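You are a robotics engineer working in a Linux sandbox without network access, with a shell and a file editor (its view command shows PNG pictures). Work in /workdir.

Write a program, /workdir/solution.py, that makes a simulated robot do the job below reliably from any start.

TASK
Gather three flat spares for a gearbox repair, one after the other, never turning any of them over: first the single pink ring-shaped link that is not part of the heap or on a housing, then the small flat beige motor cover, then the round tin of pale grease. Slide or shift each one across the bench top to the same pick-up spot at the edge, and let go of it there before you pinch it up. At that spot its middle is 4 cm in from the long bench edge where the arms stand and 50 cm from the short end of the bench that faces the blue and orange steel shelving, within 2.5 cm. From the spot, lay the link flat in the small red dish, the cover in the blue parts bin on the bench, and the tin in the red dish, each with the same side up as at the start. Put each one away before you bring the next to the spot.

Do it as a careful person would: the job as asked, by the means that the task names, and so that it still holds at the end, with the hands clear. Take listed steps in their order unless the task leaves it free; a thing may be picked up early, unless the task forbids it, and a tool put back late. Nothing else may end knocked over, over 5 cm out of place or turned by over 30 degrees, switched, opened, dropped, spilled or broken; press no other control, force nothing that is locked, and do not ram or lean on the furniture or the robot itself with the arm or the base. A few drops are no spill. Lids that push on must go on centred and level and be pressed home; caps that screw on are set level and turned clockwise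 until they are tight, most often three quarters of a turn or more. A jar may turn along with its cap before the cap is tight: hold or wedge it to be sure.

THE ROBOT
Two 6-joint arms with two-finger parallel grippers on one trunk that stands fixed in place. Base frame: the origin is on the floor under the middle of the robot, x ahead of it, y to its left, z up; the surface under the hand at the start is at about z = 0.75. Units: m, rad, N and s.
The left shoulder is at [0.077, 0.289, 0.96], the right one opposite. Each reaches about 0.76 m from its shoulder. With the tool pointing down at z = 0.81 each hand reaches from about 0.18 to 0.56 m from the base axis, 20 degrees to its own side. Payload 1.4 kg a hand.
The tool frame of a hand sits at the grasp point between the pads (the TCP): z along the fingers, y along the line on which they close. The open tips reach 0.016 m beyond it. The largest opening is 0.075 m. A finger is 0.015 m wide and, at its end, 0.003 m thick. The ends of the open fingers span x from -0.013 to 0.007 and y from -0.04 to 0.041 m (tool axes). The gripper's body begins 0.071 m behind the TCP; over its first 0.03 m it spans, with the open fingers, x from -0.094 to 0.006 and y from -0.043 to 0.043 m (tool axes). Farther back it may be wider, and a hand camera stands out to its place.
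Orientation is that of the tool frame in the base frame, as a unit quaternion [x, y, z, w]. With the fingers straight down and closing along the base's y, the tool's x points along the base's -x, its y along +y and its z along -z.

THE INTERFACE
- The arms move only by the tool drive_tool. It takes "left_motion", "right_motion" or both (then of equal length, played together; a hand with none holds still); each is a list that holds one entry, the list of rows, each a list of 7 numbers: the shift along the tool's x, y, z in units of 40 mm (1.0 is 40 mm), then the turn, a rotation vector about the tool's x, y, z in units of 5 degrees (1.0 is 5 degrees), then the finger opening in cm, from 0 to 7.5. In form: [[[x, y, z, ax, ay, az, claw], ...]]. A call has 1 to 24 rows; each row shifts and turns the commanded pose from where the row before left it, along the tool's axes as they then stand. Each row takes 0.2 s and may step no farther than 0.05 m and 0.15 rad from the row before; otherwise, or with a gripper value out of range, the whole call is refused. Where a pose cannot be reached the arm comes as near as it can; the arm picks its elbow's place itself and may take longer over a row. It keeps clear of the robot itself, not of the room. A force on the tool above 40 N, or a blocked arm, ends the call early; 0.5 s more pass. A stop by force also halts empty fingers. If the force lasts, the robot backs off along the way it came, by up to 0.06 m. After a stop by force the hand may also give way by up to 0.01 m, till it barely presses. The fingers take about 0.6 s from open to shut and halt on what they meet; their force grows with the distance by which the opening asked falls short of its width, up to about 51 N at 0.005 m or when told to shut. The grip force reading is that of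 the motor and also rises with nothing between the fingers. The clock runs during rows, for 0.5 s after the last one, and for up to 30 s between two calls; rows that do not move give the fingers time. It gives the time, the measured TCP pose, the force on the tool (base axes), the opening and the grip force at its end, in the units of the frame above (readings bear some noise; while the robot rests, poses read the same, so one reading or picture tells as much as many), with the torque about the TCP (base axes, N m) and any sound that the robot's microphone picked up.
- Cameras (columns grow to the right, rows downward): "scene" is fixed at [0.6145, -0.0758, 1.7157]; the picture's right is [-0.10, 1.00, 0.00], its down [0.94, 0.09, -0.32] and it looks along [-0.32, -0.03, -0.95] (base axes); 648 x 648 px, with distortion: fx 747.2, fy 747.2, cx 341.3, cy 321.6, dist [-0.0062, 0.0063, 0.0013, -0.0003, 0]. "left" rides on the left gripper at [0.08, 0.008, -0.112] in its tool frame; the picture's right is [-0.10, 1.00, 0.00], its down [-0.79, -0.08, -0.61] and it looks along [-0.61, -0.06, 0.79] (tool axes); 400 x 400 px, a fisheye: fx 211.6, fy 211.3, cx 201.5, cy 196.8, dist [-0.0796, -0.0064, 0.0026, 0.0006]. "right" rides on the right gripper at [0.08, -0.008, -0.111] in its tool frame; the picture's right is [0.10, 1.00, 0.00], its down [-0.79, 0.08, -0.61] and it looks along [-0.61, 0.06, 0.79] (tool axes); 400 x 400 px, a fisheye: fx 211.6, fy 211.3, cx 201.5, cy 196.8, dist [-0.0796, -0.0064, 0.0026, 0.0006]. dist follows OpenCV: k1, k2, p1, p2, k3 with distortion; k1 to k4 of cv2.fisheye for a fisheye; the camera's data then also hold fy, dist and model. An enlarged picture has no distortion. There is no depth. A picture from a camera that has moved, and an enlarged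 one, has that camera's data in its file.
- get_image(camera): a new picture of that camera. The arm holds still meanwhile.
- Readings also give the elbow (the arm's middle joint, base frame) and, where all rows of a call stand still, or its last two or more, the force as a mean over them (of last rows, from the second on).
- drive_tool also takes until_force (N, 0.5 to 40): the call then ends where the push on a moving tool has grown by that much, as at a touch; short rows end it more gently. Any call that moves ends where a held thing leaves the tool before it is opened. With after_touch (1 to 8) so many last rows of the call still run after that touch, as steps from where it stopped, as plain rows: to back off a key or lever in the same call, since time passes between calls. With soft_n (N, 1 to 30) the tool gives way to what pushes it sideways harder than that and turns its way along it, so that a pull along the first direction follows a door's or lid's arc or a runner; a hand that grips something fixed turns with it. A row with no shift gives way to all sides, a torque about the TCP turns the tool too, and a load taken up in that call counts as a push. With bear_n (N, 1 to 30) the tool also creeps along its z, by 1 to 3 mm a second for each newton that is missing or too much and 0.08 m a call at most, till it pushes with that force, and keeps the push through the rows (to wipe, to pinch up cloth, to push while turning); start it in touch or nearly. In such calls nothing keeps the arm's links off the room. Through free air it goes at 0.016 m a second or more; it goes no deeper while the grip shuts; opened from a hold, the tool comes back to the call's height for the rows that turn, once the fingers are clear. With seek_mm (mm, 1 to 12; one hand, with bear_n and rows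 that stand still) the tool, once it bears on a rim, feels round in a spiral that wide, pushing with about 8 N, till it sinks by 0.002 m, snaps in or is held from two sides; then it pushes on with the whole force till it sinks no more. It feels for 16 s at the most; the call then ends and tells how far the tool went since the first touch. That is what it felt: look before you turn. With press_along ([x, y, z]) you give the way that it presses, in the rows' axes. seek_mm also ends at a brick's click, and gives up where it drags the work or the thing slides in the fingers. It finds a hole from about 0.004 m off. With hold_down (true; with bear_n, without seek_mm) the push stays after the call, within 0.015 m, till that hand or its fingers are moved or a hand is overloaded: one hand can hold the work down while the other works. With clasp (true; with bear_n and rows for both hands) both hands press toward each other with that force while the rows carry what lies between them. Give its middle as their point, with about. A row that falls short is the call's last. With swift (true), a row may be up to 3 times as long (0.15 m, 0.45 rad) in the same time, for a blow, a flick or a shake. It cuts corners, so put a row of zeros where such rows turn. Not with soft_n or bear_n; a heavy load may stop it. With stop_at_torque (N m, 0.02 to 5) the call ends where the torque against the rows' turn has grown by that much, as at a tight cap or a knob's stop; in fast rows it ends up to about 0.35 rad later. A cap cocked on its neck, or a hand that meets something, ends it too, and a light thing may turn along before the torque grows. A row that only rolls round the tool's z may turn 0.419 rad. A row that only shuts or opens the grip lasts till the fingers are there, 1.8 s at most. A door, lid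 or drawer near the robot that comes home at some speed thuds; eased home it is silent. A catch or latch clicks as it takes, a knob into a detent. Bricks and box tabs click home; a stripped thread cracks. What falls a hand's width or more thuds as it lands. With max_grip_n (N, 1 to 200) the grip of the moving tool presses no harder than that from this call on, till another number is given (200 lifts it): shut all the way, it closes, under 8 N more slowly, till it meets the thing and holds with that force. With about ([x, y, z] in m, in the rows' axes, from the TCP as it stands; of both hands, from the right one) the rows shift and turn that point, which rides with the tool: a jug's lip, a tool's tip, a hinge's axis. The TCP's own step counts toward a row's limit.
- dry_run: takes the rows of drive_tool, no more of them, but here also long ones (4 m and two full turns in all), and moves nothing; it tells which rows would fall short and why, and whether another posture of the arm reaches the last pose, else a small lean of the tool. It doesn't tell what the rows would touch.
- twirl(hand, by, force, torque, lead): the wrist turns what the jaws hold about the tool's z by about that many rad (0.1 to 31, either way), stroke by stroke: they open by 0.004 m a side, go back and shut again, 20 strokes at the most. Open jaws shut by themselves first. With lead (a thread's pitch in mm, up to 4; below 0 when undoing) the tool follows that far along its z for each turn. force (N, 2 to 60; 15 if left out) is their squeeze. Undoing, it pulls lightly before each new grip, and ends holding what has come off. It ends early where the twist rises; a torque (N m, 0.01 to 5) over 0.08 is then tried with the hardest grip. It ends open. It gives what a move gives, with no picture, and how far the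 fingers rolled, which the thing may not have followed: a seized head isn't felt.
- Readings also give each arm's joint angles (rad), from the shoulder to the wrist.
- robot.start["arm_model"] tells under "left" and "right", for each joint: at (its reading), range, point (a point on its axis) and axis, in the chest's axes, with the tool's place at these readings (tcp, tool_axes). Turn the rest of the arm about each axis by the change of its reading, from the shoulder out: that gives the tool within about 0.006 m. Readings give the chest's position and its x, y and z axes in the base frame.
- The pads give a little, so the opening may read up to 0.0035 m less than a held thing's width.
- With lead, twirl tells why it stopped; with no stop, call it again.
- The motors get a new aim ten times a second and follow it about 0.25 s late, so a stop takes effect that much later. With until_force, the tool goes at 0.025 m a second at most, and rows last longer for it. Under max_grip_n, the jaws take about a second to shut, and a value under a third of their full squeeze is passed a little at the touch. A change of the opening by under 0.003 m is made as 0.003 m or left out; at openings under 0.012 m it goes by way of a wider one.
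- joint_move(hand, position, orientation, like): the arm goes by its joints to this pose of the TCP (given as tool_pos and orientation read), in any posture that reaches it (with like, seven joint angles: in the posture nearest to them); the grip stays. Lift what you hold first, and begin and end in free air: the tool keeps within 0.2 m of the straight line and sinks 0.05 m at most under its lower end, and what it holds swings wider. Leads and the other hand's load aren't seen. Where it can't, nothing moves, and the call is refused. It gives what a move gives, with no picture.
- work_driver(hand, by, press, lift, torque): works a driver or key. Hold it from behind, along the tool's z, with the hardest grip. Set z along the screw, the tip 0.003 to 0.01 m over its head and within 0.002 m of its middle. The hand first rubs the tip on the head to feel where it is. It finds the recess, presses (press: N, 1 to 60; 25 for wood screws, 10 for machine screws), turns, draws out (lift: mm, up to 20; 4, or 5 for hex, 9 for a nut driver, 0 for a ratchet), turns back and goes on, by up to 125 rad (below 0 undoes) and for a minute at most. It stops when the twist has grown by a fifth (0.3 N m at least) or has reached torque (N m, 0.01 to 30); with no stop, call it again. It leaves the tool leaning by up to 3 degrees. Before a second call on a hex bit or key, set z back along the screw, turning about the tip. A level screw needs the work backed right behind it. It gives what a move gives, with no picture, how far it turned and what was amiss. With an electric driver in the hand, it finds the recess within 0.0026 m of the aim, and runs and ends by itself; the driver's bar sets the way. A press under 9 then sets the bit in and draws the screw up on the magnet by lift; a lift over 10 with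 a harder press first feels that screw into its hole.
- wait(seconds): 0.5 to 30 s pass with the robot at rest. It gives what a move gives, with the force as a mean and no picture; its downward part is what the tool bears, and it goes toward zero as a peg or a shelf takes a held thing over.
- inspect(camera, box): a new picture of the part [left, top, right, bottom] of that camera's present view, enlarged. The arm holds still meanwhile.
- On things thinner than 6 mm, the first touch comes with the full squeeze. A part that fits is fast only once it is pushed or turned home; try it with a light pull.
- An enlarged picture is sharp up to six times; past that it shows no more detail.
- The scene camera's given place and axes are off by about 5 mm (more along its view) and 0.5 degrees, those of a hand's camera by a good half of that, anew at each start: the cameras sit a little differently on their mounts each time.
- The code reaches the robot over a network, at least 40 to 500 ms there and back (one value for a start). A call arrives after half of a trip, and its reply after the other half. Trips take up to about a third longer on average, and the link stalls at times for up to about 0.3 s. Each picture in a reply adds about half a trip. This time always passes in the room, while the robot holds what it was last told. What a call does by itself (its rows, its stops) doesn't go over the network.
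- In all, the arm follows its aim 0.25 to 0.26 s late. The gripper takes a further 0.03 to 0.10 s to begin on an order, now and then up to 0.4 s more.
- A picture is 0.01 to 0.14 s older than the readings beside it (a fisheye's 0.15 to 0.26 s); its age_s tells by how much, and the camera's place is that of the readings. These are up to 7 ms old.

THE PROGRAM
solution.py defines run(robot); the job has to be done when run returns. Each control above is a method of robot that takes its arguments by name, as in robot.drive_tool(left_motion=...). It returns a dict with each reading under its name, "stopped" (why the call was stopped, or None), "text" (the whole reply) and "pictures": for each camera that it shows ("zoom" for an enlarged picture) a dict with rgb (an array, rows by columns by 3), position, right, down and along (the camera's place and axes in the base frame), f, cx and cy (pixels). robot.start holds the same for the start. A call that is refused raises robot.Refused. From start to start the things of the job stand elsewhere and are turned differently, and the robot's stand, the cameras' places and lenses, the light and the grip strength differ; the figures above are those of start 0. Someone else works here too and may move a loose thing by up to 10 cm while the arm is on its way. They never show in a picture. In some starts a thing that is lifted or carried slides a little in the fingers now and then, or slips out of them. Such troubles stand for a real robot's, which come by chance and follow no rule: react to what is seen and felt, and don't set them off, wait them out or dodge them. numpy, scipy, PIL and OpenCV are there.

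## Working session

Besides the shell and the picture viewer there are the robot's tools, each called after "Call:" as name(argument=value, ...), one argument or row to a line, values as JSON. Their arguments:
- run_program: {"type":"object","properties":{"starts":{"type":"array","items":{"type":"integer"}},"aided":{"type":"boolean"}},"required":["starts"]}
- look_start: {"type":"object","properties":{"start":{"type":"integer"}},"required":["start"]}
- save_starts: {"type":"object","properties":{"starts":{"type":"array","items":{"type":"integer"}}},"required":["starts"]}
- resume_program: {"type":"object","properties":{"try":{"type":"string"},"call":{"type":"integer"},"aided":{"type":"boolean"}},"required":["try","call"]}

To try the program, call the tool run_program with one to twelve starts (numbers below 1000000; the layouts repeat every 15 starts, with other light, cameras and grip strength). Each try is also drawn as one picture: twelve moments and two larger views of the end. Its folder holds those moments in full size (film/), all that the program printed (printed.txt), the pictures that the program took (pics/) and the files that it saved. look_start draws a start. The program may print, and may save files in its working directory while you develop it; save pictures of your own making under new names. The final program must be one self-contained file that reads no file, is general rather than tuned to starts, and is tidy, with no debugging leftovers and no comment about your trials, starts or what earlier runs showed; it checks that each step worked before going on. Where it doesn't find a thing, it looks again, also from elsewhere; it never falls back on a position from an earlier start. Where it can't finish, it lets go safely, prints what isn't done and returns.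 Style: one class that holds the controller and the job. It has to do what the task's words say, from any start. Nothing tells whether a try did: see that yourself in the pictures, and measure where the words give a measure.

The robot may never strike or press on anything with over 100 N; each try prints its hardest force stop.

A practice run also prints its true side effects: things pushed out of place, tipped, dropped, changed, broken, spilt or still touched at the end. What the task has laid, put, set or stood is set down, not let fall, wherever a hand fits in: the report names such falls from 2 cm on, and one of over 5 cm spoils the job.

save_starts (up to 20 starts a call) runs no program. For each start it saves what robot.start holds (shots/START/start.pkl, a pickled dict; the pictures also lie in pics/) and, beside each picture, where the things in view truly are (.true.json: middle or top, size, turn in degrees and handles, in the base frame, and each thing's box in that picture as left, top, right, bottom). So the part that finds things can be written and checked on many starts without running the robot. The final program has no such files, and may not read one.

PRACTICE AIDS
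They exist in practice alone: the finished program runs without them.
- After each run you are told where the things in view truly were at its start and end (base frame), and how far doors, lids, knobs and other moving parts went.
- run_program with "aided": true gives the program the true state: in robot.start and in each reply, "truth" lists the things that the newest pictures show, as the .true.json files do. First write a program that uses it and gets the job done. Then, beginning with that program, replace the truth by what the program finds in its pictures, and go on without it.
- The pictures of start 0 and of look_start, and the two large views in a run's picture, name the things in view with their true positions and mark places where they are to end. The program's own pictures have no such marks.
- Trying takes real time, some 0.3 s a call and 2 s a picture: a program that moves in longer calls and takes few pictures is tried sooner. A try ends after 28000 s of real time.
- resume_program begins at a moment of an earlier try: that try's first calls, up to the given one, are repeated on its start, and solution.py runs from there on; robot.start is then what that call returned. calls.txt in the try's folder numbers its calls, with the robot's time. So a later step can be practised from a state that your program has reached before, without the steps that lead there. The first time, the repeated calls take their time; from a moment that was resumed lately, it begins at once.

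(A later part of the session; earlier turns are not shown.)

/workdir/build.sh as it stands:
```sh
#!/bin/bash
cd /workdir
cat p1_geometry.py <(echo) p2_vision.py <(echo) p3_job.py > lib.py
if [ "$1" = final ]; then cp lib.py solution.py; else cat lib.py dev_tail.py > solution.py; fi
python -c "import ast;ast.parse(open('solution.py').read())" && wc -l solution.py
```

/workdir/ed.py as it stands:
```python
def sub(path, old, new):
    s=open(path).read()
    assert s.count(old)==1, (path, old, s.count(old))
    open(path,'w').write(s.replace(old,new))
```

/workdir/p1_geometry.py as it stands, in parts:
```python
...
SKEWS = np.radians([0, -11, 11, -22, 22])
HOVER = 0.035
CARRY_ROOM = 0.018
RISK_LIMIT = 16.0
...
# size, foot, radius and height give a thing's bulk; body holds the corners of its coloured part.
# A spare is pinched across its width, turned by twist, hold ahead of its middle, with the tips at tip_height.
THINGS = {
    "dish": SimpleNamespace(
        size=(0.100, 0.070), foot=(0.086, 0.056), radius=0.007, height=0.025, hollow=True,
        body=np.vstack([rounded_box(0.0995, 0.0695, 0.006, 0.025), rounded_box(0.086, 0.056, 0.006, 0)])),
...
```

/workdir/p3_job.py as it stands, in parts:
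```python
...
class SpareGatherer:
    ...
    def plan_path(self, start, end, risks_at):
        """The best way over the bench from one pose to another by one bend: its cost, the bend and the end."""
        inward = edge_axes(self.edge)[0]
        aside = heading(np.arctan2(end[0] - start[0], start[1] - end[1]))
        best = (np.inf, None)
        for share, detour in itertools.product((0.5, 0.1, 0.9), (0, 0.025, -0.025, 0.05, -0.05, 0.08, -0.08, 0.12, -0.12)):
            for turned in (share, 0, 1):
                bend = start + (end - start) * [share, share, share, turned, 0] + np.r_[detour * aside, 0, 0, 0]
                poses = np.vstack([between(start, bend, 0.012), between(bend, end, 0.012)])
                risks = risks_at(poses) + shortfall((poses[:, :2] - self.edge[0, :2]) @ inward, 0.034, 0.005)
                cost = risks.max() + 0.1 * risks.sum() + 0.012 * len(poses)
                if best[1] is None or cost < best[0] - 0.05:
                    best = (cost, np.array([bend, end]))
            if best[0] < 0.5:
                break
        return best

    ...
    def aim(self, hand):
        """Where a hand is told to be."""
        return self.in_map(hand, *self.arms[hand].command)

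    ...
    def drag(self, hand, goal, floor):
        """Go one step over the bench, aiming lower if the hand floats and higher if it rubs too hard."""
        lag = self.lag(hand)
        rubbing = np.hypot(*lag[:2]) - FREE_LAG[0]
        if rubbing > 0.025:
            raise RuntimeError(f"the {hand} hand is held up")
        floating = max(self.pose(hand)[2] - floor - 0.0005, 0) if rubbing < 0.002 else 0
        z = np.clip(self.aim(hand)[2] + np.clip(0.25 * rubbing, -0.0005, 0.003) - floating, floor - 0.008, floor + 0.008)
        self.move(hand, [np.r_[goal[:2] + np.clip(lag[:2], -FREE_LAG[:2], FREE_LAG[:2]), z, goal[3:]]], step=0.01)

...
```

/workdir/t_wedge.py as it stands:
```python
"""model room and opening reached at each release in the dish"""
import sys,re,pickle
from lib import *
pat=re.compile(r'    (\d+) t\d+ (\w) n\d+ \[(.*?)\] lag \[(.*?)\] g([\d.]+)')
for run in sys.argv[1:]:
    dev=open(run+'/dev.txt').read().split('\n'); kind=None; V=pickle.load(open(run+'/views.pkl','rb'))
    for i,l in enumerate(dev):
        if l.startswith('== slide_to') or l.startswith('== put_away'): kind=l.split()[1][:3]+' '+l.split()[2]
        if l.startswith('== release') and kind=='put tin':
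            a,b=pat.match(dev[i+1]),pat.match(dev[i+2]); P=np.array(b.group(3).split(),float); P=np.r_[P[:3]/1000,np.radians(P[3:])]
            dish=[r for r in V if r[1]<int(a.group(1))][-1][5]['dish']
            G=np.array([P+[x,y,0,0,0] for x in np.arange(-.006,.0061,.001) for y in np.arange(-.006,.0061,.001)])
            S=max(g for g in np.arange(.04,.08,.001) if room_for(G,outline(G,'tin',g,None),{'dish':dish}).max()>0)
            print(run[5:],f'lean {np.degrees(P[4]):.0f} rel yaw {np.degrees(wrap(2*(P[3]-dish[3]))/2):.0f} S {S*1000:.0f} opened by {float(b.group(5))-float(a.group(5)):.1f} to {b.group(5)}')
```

```bash
cd /workdir && grep -h "prepare spot" runs/019_start*/dev.txt | sed 's/.*spot err//' ; python t_wedge.py runs/019_start* 2>&1 | cut -c1-200; sed -n 1,70p runs/019_start42/dev.txt | cut -c1-220
```

```text
 [1.1 -4.6] (2.3s)
 [0.2 -2.0] (2.6s)
 [0.5 -1.7] (2.6s)
 [1.3 -1.1] (2.4s)
 [0.5 -4.9] (2.6s)
 [0.7 4.4] (2.4s)
 [-0.3 -6.6] (2.5s)
 [1.0 -1.6] (2.6s)
 [1.2 -5.2] (2.5s)
 [0.9 0.9] (2.5s)
 [1.0 1.3] (2.5s)
 [-0.7 -0.5] (2.3s)
019_start20 lean 1 rel yaw 89 S 72 opened by 6.0 to 46.9
019_start27 lean 21 rel yaw -60 S 78 opened by 6.1 to 47.4
019_start34 lean 22 rel yaw -75 S 72 opened by 6.2 to 47.5
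019_start35 lean 28 rel yaw -74 S 77 opened by 5.9 to 47.1
019_start38 lean 0 rel yaw 75 S 75 opened by 6.0 to 47.2
019_start40 lean 29 rel yaw 45 S 60 opened by 6.1 to 47.1
019_start42 lean 22 rel yaw -60 S 74 opened by 6.0 to 47.4
019_start48 lean -9 rel yaw 90 S 77 opened by 5.9 to 47.1
019_start53 lean 22 rel yaw 45 S 70 opened by 6.0 to 47.1
019_start55 lean 17 rel yaw -45 S 63 opened by 6.0 to 47.3
019_start57 lean 22 rel yaw -61 S 75 opened by 6.0 to 47.3
019_start59 lean 7 rel yaw 60 S 74 opened by 6.1 to 47.3
start  |link [371.0 -95.0 752.0] y133 t0 |spot [250.0 -50.0] |cover [256.0 61.0 756.0] y7 t0 |tin [248.0 144.0 760.0] y68 t0 |dish [437.0 15.0 762.0] y-114 t0 |bin [508.0 -232.0 787.0] y170 t0
== withdraw
    1 t3 l n14 [247.3 449.0 987.6 0 -0] lag [-2.7 -1.0 2.6] g75.1/0 F [-4 -3 -2]  
    2 t7 r n13 [248.5 -451.4 985.0 0 -0] lag [-1.5 -1.4 0.0] g75.1/0 F [-3  2 -3]  
    3 get_image scene 
    4 inspect scene [287, 412, 451, 576] 
   note dish () True [434.6 17.4 750.0 -114 1] d[-2.4 2.4] cands 0.97/1.01/0.97 (0.1s)
    5 inspect scene [39, 373, 302, 635] 
   note bin () True [507.6 -231.9 750.0 80 1] d[-0.4 0.1] cands 0.96/1.00/0.96 (0.1s)
    6 inspect scene [255, 380, 346, 471] 
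   note link () True [368.9 -91.7 750.0 149 1] d[-2.1 3.3] cands 0.96/1.02/0.96 (0.1s)
    7 inspect scene [375, 309, 491, 425] 
   note cover () True [251.0 63.4 750.0 7 1] d[-5.0 2.4] cands 0.94/0.99/0.94 (0.1s)
    8 inspect scene [445, 326, 545, 426] 
   note tin () True [242.6 146.8 750.0 150 1] d[-5.4 2.8] cands 0.99/1.01/0.99 (0.0s)
   survey dish[434.6 17.4 750.0 -114 1] d[-2.4 2.4] bin[507.6 -231.9 750.0 80 1] d[-0.4 0.1] link[368.9 -91.7 750.0 149 1] d[-2.1 3.3] cover[251.0 63.4 750.0 7 1] d[-5.0 2.4] tin[242.6 146.8 750.0 150 1] d[-5.4 2.8] (1.1
== calibrate left
    9 t11 l n7 [291.8 332.1 934.0 -0 0] lag [1.8 2.1 4.0] g75.1/0 F [1 1 2]  
    10 get_image left 
    11 inspect left [127, 96, 270, 239] 
    12 get_image left 
   align left dish,bin,link,cover,tin d [-5.0 9.5 10.0] shift [-5.0 9.5 10.0] turn [1.3 1.7 0.6]
    13 t14 l n8 [307.4 180.6 910.7 -17 -0] lag [-2.6 0.6 0.7] g75.1/0 F [-3  1 -2]  
    14 get_image left 
   align left dish,bin,link,cover,tin d [1.0 -1.3 -4.1] shift [-4.0 8.2 5.8] turn [2.3 0.2 0.8]
== calibrate right
    15 t17 l n12 [249.7 450.2 985.5 0 0] lag [-0.3 0.2 0.5] g75.1/0 F [-2 -2 -2]  
    16 t19 r n7 [290.8 -331.4 933.2 0 0] lag [0.8 -1.4 3.2] g75.1/0 F [0 0 2]  
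    17 get_image right 
    18 inspect right [131, 97, 274, 240] 
    19 get_image right 
   align right dish,bin,link,cover,tin d [-1.3 -2.1 1.6] shift [-1.3 -2.1 1.6] turn [ 2.3 -0.1 -2.3]
    20 t22 r n8 [307.4 -182.4 911.5 17 -0] lag [-2.6 -2.4 1.5] g75.1/0 F [-3 -3 -1]  
    21 get_image right 
   align right bin,link,cover,tin d [-6.6 -1.6 2.3] shift [-8.0 -3.7 3.9] turn [ 0.7 -0.2 -2.9]
    22 t25 r n8 [291.4 -332.1 926.6 -0 -0] lag [1.4 -2.1 -3.4] g75.1/0 F [2 0 0]  
    23 get_image right 
   align right dish,bin,link,cover,tin,edge d [4.8 4.3 -1.1] shift [-3.2 0.5 2.8] turn [ 1.8 -0.2 -2.5]
   prepare spot [246.1 -53.7 750.0] edge [207.7 203.9] mounts [-1.2 -1.0 1.7] [4.7 2.4 -2.1] spot err [-0.3 -6.6] (2.5s)
== withdraw
    24 t27 r n7 [251.4 -449.6 985.7 -0 0] lag [1.4 0.4 0.7] g75.1/0 F [-3  2 -2]  
== locate
    25 get_image scene 
   survey dish[434.6 17.4 750.0 -114 1] d[-2.4 2.4] bin[507.6 -231.9 750.0 80 1] d[-0.4 0.1] link[368.9 -91.7 750.0 149 1] d[-2.1 3.3] cover[251.0 63.4 750.0 7 1] d[-5.0 2.4] tin[242.6 146.8 750.0 150 1] d[-5.4 2.8] (0.3
== slide_to_spot link dish
   plan_slide left [366.4 -90.0 751.1 -16 12] cost 4.4 path [306.8 -70.4 751.1 -54 12] [247.2 -50.9 751.1 -91 12] (3.5s)
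    26 t36 l n23 [367.8 -90.8 794.4 -16 12] lag [1.3 -0.8 8.3] g28.1/0 F [-2  2  1]  
    27 get_image scene 
   survey dish[434.6 17.4 750.0 -114 1] d[-2.4 2.4] bin[507.6 -231.9 750.0 80 1] d[-0.4 0.1] link?[368.9 -91.7 750.0 149 1] d[-2.1 3.3] cover[251.0 63.4 750.0 7 1] d[-5.0 2.4] tin[242.6 146.8 750.0 150 1] d[-5.4 2.8] (0.
    28 get_image left 
   align left dish,link,edge d [2.7 2.6 -0.3] shift [-1.3 10.9 5.5] turn [ 1.8  3.2 -0.7]
   note link (0.004,) True [368.9 -91.7 750.0 149 1] d[-2.1 3.3] cands 0.85/1.10/0.85 (0.1s)
   note link () True [369.1 -92.3 750.0 149 1] d[-1.9 2.7] cands 0.85/1.10/0.85 (0.1s)
   hover_over left [366.7 -90.5 751.1 -16 12] cost 4.4 (4.3s)
== pinch link
    29 t39 l n4 [366.7 -86.2 769.0 -17 11] lag [-0.2 2.6 -4.8] g28.1/0 F [ 4 -5 -1]  
    30 t40 l n2 [366.9 -87.9 768.3 -17 12] lag [0.1 3.4 0.5] g28.1/0 F [-4  4  1]  
    31 t41 l n2 [367.7 -91.0 767.2 -17 12] lag [1.0 1.9 5.0] g28.1/0 F [-3  4  0]  
    32 t42 l n2 [369.8 -94.4 765.1 -16 13] lag [3.8 -1.9 8.3] g28.1/0 F [0 0 2]  
    33 t43 l n1 [368.0 -92.3 760.7 -16 12] lag [3.8 -2.1 4.9] g28.1/0 F [ 4 -4  2]  
    34 t44 l n1 [367.8 -92.4 760.3 -16 12] lag [4.4 -3.4 7.7] g28.1/0 F [ 4 -4  3]  
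    35 t44 l n1 [367.6 -92.4 760.0 -16 13] lag [5.0 -4.5 10.5] g27.8/0 F [ 3 -5  6]  
    36 t45 l n1 [367.9 -92.1 761.0 -16 13] lag [5.3 -4.2 4.0] g28.1/0 F [ 5 -6  1]  
   touch left dz 9.9
    37 get_image left 
   note link () True [372.8 -93.2 750.0 148 1] d[1.8 1.8] cands 0.88/1.10/0.88 (0.1s)
    38 t47 l n3 [374.9 -90.6 763.8 -17 11] lag [-2.2 4.4 -9.4] g28.1/0 F [ 4 -3 -2]  
    39 t48 l n2 [374.4 -92.2 763.1 -17 12] lag [-0.0 3.2 -5.8] g28.1/0 F [ 5 -5 -1]  
    40 t49 l n2 [372.1 -90.9 758.2 -17 11] lag [0.1 4.0 -6.8] g28.1/0 F [ 4 -6 -1]  
    41 t50 l n1 [370.8 -91.6 756.5 -17 11] lag [-0.2 3.6 -5.5] g28.1/0 F [ 4 -5 -1]  
```

```bash
cd /workdir && for s in 38 20; do echo == $s; grep -n "no longer" -B22 -A4 runs/019_start$s/dev.txt | cut -c1-230; done
```

```text
== 38
207-    134 get_image scene 
208-    135 inspect scene [240, 293, 344, 397] 
209-   note cover () True [245.8 -46.5 750.0 76 1] d[-3.2 6.5] cands 0.93/0.98/0.93 (0.1s)
210-   survey dish[452.6 134.6 750.0 29 1] d[-0.4 3.6] bin[509.0 -135.3 750.0 6 1] d[-2.0 4.7] link[437.5 124.4 754.0 -57 1] d[-2.5 1.4] cover[245.8 -46.5 750.0 76 1] d[-3.2 6.5] tin[311.2 200.2 750.0 169 1] d[-0.8 5.2] (0.5s)
211-== put_away cover bin
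212-    136 t163 r n19 [246.5 -41.8 792.4 75 1] lag [0.7 4.7 4.4] g52.8/0 F [ 0 -2  2]   |cover [284.0 -127.0 756.0] y84 t0
213-    137 get_image scene  |cover [285.0 -128.0 756.0] y84 t0
214-    138 inspect scene [194, 318, 299, 423] 
215-   note cover () True [281.1 -122.0 750.0 84 1] d[-3.9 6.0] cands 0.93/0.98/0.93 (0.1s)
216-   survey dish[452.6 134.6 750.0 29 1] d[-0.4 3.6] bin[509.0 -135.3 750.0 6 1] d[-2.0 4.7] link[437.5 124.4 754.0 -57 1] d[-2.5 1.4] cover[281.1 -122.0 750.0 84 1] d[-3.9 6.0] tin[311.2 200.2 750.0 169 1] d[-0.8 5.2] (0.5s)
217-    139 get_image right 
218-   align right dish,bin,cover,edge d [0.0 1.6 -1.9] shift [-2.8 -8.4 -2.8] turn [-2.7  0.8 -5.7]
219-   note cover () True [281.2 -122.4 750.0 83 1] d[-3.8 5.6] cands 0.97/1.04/0.97 (0.0s)
220-    140 t166 r n5 [244.1 -45.3 849.1 75 0] lag [-1.8 -0.3 -5.9] g52.8/0 F [ 0 -1 -2]  
221-    141 t168 r n7 [281.8 -118.5 790.8 83 0] lag [0.6 3.9 2.8] g52.8/0 F [-1 -1  2]  
222-    142 get_image scene 
223-   survey dish[452.6 134.6 750.0 29 1] d[-0.4 3.6] bin[509.0 -135.3 750.0 6 1] d[-2.0 4.7] link[437.5 124.4 754.0 -57 1] d[-2.5 1.4] cover?[281.2 -122.4 750.0 83 1] d[-3.8 5.6] tin[311.2 200.2 750.0 169 1] d[-0.8 5.2] (0.4s)
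224-    143 get_image right 
225-   align right bin,cover,edge d [-3.2 2.5 1.8] shift [-5.9 -5.9 -1.0] turn [-1.   1.9 -5. ]
226-   note cover (0.004,) True [281.2 -122.4 750.0 83 1] d[-3.8 5.6] cands 0.95/1.03/0.95 (0.0s)
227-   note cover () True [281.3 -122.2 750.0 84 1] d[-3.7 5.8] cands 0.95/1.03/0.95 (0.1s)
228-   hover_over right [281.3 -122.2 753.0 83 0] cost 0.0 (1.8s)
229:  !! put_away it is no longer at the spot
230-== withdraw
231-    144 t170 r n5 [276.6 -120.2 850.4 84 1] lag [-1.5 -0.3 -4.6] g52.8/0 F [ 1  0 -3]  
232-    145 t173 r n14 [248.9 -448.8 984.8 0 -0] lag [-1.1 1.2 -0.2] g74.8/0 F [-1  2 -1]  
233-== locate
== 20
207-== locate
208-    135 get_image scene 
209-    136 inspect scene [291, 308, 398, 414] 
210-   note cover () True [254.0 -1.8 750.0 90 1] d[5.0 5.2] cands 0.93/0.98/0.93 (0.1s)
211-   survey dish[454.0 82.9 750.0 63 1] d[4.0 8.9] bin[569.7 -113.5 750.0 23 1] d[5.7 8.5] link[470.6 99.7 754.0 -44 1] d[4.6 5.7] cover[254.0 -1.8 750.0 90 1] d[5.0 5.2] tin[316.9 107.4 750.0 57 1] d[2.9 6.4] (0.5s)
212-== put_away cover bin
213-    137 t159 r n20 [255.9 0.5 794.1 90 13] lag [2.0 2.3 5.0] g51.0/0 F [-1  0  2]   |cover [304.0 -26.0 756.0] y-82 t0
214-    138 get_image scene 
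215-   survey dish[454.0 82.9 750.0 63 1] d[4.0 8.9] bin[569.7 -113.5 750.0 23 1] d[5.7 8.5] link[470.6 99.7 754.0 -44 1] d[4.6 5.7] cover?[254.0 -1.8 750.0 90 1] d[-50.0 24.2] tin?[316.9 107.4 750.0 57 1] d[2.9 6.4] (0.4s)
216-    139 get_image right 
217-   align right dish,edge d [-4.7 -0.9 -0.6] shift [6.3 -8.3 -4.3] turn [-3.4 -0.6  0.1]
218-   note cover (0.004,) True [309.0 -21.0 750.0 98 1] d[5.0 5.0] cands 0.96/1.02/0.96 (0.1s)
219-   note cover () True [309.0 -21.0 750.0 98 1] d[5.0 5.0] cands 0.96/1.02/0.96 (0.1s)
220-    140 t162 r n5 [248.1 -5.0 849.6 90 12] lag [-1.2 -2.3 -5.4] g51.0/0 F [ 0  0 -2]  
221-    141 t164 r n7 [310.9 -17.8 795.1 98 12] lag [1.9 3.2 6.0] g51.0/0 F [-1  0  2]  
222-    142 get_image scene 
223-   survey dish[454.0 82.9 750.0 63 1] d[4.0 8.9] bin[569.7 -113.5 750.0 23 1] d[5.7 8.5] link[470.6 99.7 754.0 -44 1] d[4.6 5.7] cover?[309.0 -21.0 750.0 98 1] d[5.0 5.0] tin[316.9 107.4 750.0 57 1] d[2.9 6.4] (0.4s)
224-    143 get_image right 
225-   align right dish,cover,tin,edge d [-0.9 2.5 1.5] shift [5.4 -5.8 -2.8] turn [-3.1 -0.   0.1]
226-   note cover (0.004,) True [309.0 -21.0 750.0 98 1] d[5.0 5.0] cands 0.94/1.04/0.94 (0.1s)
227-   note cover () True [309.1 -21.3 750.0 98 1] d[5.1 4.7] cands 0.94/1.04/0.94 (0.0s)
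228-   hover_over right [309.1 -21.3 754.1 98 12] cost 0.1 (2.7s)
229:  !! put_away it is no longer at the spot
230-== withdraw
231-    144 t166 r n5 [306.3 -20.3 849.8 98 12] lag [-1.8 -1.8 -5.2] g51.0/0 F [ 0  1 -3]  
232-    145 t171 r n18 [247.8 -448.8 984.8 0 0] lag [-2.2 1.2 -0.2] g75.0/0 F [-2  1 -2]  
233-== locate
```

```bash
cd /workdir && sed -n 70,125p runs/019_start42/dev.txt | cut -c1-220; cat runs/019_start42/printed.txt; ls runs/019_start42 runs/019_start42/pics | head -40
```

```text
    41 t50 l n1 [370.8 -91.6 756.5 -17 11] lag [-0.2 3.6 -5.5] g28.1/0 F [ 4 -5 -1]  
    42 t50 l n1 [370.5 -93.1 755.7 -17 12] lag [-0.2 1.8 -3.3] g28.1/0 F [ 3 -4  0]  
    43 t51 l n1 [371.3 -92.1 752.8 -17 12] lag [0.6 1.8 -3.2] g28.1/0 F [ 7 -9 -1]  
    44 t52 l n1 [370.0 -91.7 751.2 -17 12] lag [-0.2 1.7 -1.8] g28.1/0 F [ 4 -4  0]  
    45 t53 l n1 [369.9 -91.8 751.1 -17 12] lag [-0.6 1.3 1.1] g28.1/0 F [ 4 -6  1]  
    46 t54 l n1 [370.2 -91.5 750.9 -17 12] lag [-0.6 1.3 3.9] g28.1/0 F [ 3 -4  3]  
    47 t55 l n1 [370.4 -91.5 750.9 -17 12] lag [-0.5 1.3 6.9] g28.1/0 F [ 5 -5  3]  
    48 t55 l n1 [370.1 -91.9 750.4 -17 12] lag [-0.9 0.8 9.4] g28.1/0 F [ 1 -2  4]  
    49 t56 l n1 [370.4 -91.7 750.3 -17 12] lag [-0.8 0.6 12.3] g27.8/0 F [ 2 -3  6]  
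    50 t57 l n1 [370.3 -91.9 750.9 -17 12] lag [-0.8 0.4 3.6] g28.1/0 F [ 6 -8  1]  
   touch left dz -0.2
    51 get_image left 
   note link () True [373.3 -93.1 750.0 147 1] d[2.3 1.9] cands 0.88/1.08/0.88 (0.2s)
    52 t60 l n2 [372.2 -94.6 753.6 -16 12] lag [1.2 -2.4 6.0] g0.0/28 F [0 0 2]   |link [368.0 -94.0 752.0] y134 t0
  !! pinch the fingers do not hold it
  !! slide_to_spot the fingers do not hold it
== withdraw
    53 t62 l n6 [368.2 -89.8 844.1 -17 11] lag [-2.8 2.4 -10.9] g0.0/28 F [-2  3 -2]  
    54 t67 l n22 [249.2 449.1 985.1 0 0] lag [-0.8 -0.9 0.1] g75.1/0 F [-1 -2 -2]  
== locate
    55 get_image scene 
    56 inspect scene [257, 378, 348, 469] 
   note link () True [365.6 -90.5 750.0 150 1] d[-2.4 3.5] cands 0.96/1.02/0.96 (0.1s)
   survey dish[434.6 17.4 750.0 -114 1] d[-2.4 2.4] bin[507.6 -231.9 750.0 80 1] d[-0.4 0.1] link[365.6 -90.5 750.0 150 1] d[-2.4 3.5] cover[251.0 63.4 750.0 7 1] d[-5.0 2.4] tin[242.6 146.8 750.0 150 1] d[-5.4 2.8] (0.5
== slide_to_spot link dish
   plan_slide right [363.2 -88.8 751.1 -16 12] cost 4.7 path [304.1 -72.7 751.1 89 12] [245.1 -56.6 751.1 89 12] (3.3s)
    57 t75 r n18 [363.2 -87.4 791.2 -16 12] lag [0.1 1.4 5.0] g28.1/0 F [ 0 -1  2]  
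    58 get_image scene 
   survey dish[434.6 17.4 750.0 -114 1] d[-2.4 2.4] bin[507.6 -231.9 750.0 80 1] d[-0.4 0.1] link?[365.6 -90.5 750.0 150 1] d[-2.4 3.5] cover[251.0 63.4 750.0 7 1] d[-5.0 2.4] tin[242.6 146.8 750.0 150 1] d[-5.4 2.8] (0.
    59 get_image right 
   align right dish,bin,link d [1.2 -5.0 -3.4] shift [-2.0 -4.5 -0.6] turn [ 0.7  0.2 -2.2]
   note link (0.004,) True [365.6 -90.5 750.0 150 1] d[-2.4 3.5] cands 0.93/1.11/0.93 (0.2s)
   note link () True [366.1 -90.7 750.0 151 1] d[-1.9 3.3] cands 0.93/1.11/0.93 (0.1s)
   hover_over right [363.6 -89.0 751.1 -16 12] cost 4.7 (4.0s)
== pinch link
    60 t78 r n4 [365.7 -90.7 775.1 -16 12] lag [1.8 1.0 4.3] g28.1/0 F [0 0 1]  
    61 t79 r n3 [365.0 -89.7 768.9 -16 12] lag [2.4 1.0 6.1] g28.1/0 F [ 0 -1  1]  
    62 t80 r n2 [363.7 -89.8 761.8 -16 12] lag [1.9 0.5 4.9] g28.1/0 F [ 1 -1  3]  
    63 t81 r n1 [364.0 -89.8 758.3 -16 12] lag [2.2 -0.0 5.0] g28.1/0 F [ 0 -1  1]  
    64 t82 r n1 [364.3 -88.9 755.6 -16 12] lag [2.7 0.4 5.3] g28.1/0 F [-1  0  2]  
    65 t82 r n1 [363.6 -89.1 752.0 -16 12] lag [2.4 0.3 4.7] g28.1/0 F [-2 -3  2]  
    66 t83 r n1 [363.8 -89.2 751.7 -16 12] lag [2.6 0.1 7.4] g28.1/0 F [-1 -1  4]  
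    67 t84 r n1 [363.8 -89.3 751.6 -16 12] lag [2.7 -0.2 10.3] g28.1/0 F [ 0 -1  6]  
    68 t85 r n1 [363.8 -89.3 752.1 -16 12] lag [2.7 -0.2 3.5] g28.1/0 F [-1  0  3]  
   touch right dz 1.0
    69 get_image right 
   note link () True [364.3 -90.1 750.0 151 1] d[-3.7 3.9] cands 0.87/0.87/0.87 (0.2s)
    70 t86 r n3 [361.0 -93.0 767.6 -15 12] lag [-3.7 -3.4 -5.5] g28.1/0 F [ 0 -1 -2]  
    71 t88 r n2 [365.1 -88.3 769.7 -16 12] lag [-0.1 -1.5 2.1] g28.1/0 F [-3 -2  1]  
    72 t88 r n2 [366.0 -85.5 767.1 -15 12] lag [2.7 1.3 5.6] g28.1/0 F [1 1 1]  
    73 t89 r n1 [362.2 -88.6 763.6 -16 12] lag [1.5 -0.1 3.2] g28.1/0 F [2 0 1]  
    74 t90 r n2 [362.5 -87.1 761.3 -15 12] lag [2.0 1.3 5.1] g28.1/0 F [1 0 2]  
    75 t91 r n1 [362.1 -87.8 757.3 -15 12] lag [2.0 1.3 4.5] g28.1/0 F [2 1 2]  
    76 t92 r n1 [362.5 -87.2 754.7 -15 12] lag [2.6 2.3 4.9] g28.1/0 F [1 0 2]  
    77 t93 r n1 [361.3 -88.6 751.5 -15 12] lag [1.8 1.6 4.7] g28.1/0 F [1 0 2]  
    78 t94 r n1 [361.5 -88.7 751.0 -16 12] lag [1.7 1.4 7.2] g28.1/0 F [-2 -2  4]  
Trouble with the link: the fingers do not hold it.
The link lies in the dish.
The cover lies in the bin.
The tin lies in the dish.
runs/019_start42:
calls.txt
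dev.txt
film
film.png
log.pkl
pics
printed.txt
solution.py
views.pkl

runs/019_start42/pics:
000_left.json
000_left.png
000_right.json
000_right.png
000_scene.json
000_scene.png
004_scene.json
004_scene.png
005_zoom.json
005_zoom.png
006_zoom.json
006_zoom.png
007_zoom.json
007_zoom.png
008_zoom.json
008_zoom.png
009_zoom.json
009_zoom.png
011_left.json
011_left.png
012_zoom.json
012_zoom.png
013_left.json
013_left.png
016_left.json
016_left.png
020_right.json
020_right.png
```

```bash
cd /workdir && ./build.sh dev && awk 'length>120{print FILENAME": "FNR": "length}' p1_geometry.py p2_vision.py p3_job.py; python - <<'E'
import ast,re
src=open('lib.py').read()
t=ast.parse(src)
names=[]
for n in t.body:
    if isinstance(n,ast.Assign):
        for x in ast.walk(n.targets[0]):
            if isinstance(x,ast.Name): names.append(x.id)
    elif isinstance(n,ast.FunctionDef): names.append(n.name)
    elif isinstance(n,ast.ClassDef): names+= [m.name for m in n.body if isinstance(m,ast.FunctionDef)]
for n in names:
    c=len(re.findall(r'\b'+n+r'\b',src))
    if c<2: print('unused',n)
E
python -m pyflakes lib.py 2>&1 | head; python -m pycodestyle --max-line-length=120 lib.py 2>&1 | head; cat summ.py | head -60
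```

```text
1353 solution.py
p3_job.py: 299: 123
p3_job.py: 582: 121
unused __init__
python3.13: No module named pyflakes
python3.13: No module named pycodestyle
"""summ.py RUNDIR... : judge aided runs from the truth in their logs"""
import sys, pickle, re, numpy as np
NAME={'crank link':'link','motor cover':'cover','grease tin':'tin','reject dish':'dish','pin bin':'bin'}
REST={'link':.752,'cover':.756,'tin':.760}
for run in sys.argv[1:]:
    L=pickle.load(open(run+'/log.pkl','rb')); dev=open(run+'/dev.txt').read().split('\n')
    T={}; H=[]; spot=None; first={}
    for n,k,r in L:
        for t in r.get('truth') or []:
            if t['name'] in NAME and 'centre' in t:
                T[NAME[t['name']]]=np.r_[t['centre'],t.get('yaw',0),t.get('tilt',0)]; first.setdefault(NAME[t['name']],T[NAME[t['name']]])
            if 'strip' in t['name']: spot=np.array([t['top'][0]-.095,t['top'][1]-.35])
        H.append(dict(T))
    phase=None; call=0; segs=[]
    for line in dev:
        m=re.match(r'    (\d+) ',line)
        if m:
            call=int(m.group(1))
            if segs: segs[-1]['end']=call
        elif line.startswith('== slide_to_spot') or line.startswith('== put_away'): segs.append(dict(kind=line.split()[1],name=line.split()[2],start=call,end=call,rel=None,pinch=None,bad=''))
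        elif line.startswith('== release') and segs and segs[-1]['rel'] is None: segs[-1]['rel']=call
        elif line.startswith('== withdraw') and segs and 'stop' not in segs[-1]: segs[-1]['stop']=call
        elif line.startswith('  !! slide_to') or line.startswith('  !! put_away'): segs[-1]['bad']=line[5:].split(' ',1)[1][:70]
    out=[]
    for s in segs:
        n=s['name']; ks=[k for k in range(s['start'],s.get('stop',s['end'])+1) if n in H[k]]; a=np.array([H[k][n] for k in ks])
        if s['bad']: out.append(f"  {s['kind'][:3]} {n} @{s['start']} !! {s['bad']} -> {np.round(a[-1][:3]*1000)} t{a[-1][4]:.0f}"); continue
        if s['kind'].startswith('slide'):
            out.append(f"  sli {n} err {np.linalg.norm(a[-1,:2]-spot)*1000 if spot is not None else -1:.0f} lift {(a[:,2].max()-REST[n])*1000:.0f} tilt {a[:,4].max():.0f}")
        else:
            b=H[s['rel']+1][n]; out.append(f"  put {n} drop {(b[2]-a[-1,2])*1000:.0f} z {a[-1,2]*1000:.0f} t{a[-1,4]:.0f}/{a[:,4].max():.0f}")
    def loc(n,c):
        d=T[n][:2]-T[c][:2]; y=np.radians(T[c][3]); return f'{n} {(d[0]*np.cos(y)+d[1]*np.sin(y))*1000:.0f},{(d[1]*np.cos(y)-d[0]*np.sin(y))*1000:.0f},z{T[n][2]*1000:.0f},t{T[n][4]:.0f}'
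    F=max(np.linalg.norm(r[h+'_wrist_force']) for n,k,r in L for h in('left','right') if h+'_wrist_force' in r)
    print(run.split('/')[-1],f't{[r for n,k,r in L if "time_s" in r][-1]["time_s"]:.0f} F{F:.0f} |',loc('link','dish'),loc('cover','bin'),loc('tin','dish'),'| moved',*[f'{c} {np.linalg.norm(T[c][:2]-first[c][:2])*1000:.0f}/{T[c][3]-first[c][3]:.0f}' for c in('dish','bin')],'SHORT' if any('SHORT' in l for l in dev) else '')
    print('   '+''.join(o if '!!' not in o else '\n   '+o+'\n   ' for o in out))
```

```bash
cd /workdir && python - <<'E'
from ed import sub
sub('p3_job.py','''        best = (np.inf, None)
        for share, detour in itertools.product((0.5, 0.1, 0.9), (0, 0.025, -0.025, 0.05, -0.05, 0.08, -0.08, 0.12, -0.12)):
''','''        best = (np.inf, None)
        for share, detour in itertools.product((0.5, 0.1, 0.9), DETOURS):
''')
sub('p1_geometry.py','''HOVER = 0.035
''','''DETOURS = (0, 0.025, -0.025, 0.05, -0.05, 0.08, -0.08, 0.12, -0.12)
HOVER = 0.035
''')
sub('p3_job.py','''        z = np.clip(self.aim(hand)[2] + np.clip(0.25 * rubbing, -0.0005, 0.003) - floating, floor - 0.008, floor + 0.008)
''','''        rise = np.clip(0.25 * rubbing, -0.0005, 0.003) - floating
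        z = np.clip(self.aim(hand)[2] + rise, floor - 0.008, floor + 0.008)
''')
sub('p1_geometry.py','''# A spare is pinched across its width, turned by twist, hold ahead of its middle, with the tips at tip_height.
''','''# A spare is pinched across its width, turned by twist, hold ahead of its middle, with the tips at tip_height.
# The fingers come down at opening, may miss by leeway (along, across), squeeze with grip (N) and take one of
# the leans, of which lean_cost tells how much a steep one is to be avoided.
''')
E
./build.sh dev; sed -n 1,12p runs/019_start42/calls.txt
```

```text
1357 solution.py
1 3.4 s drive_tool
2 6.6 s drive_tool
3 6.8 s get_image
4 7.0 s inspect
5 7.4 s inspect
6 7.8 s inspect
7 8.2 s inspect
8 8.5 s inspect
9 10.7 s drive_tool
10 10.8 s get_image
11 11.0 s inspect
12 11.2 s get_image
```

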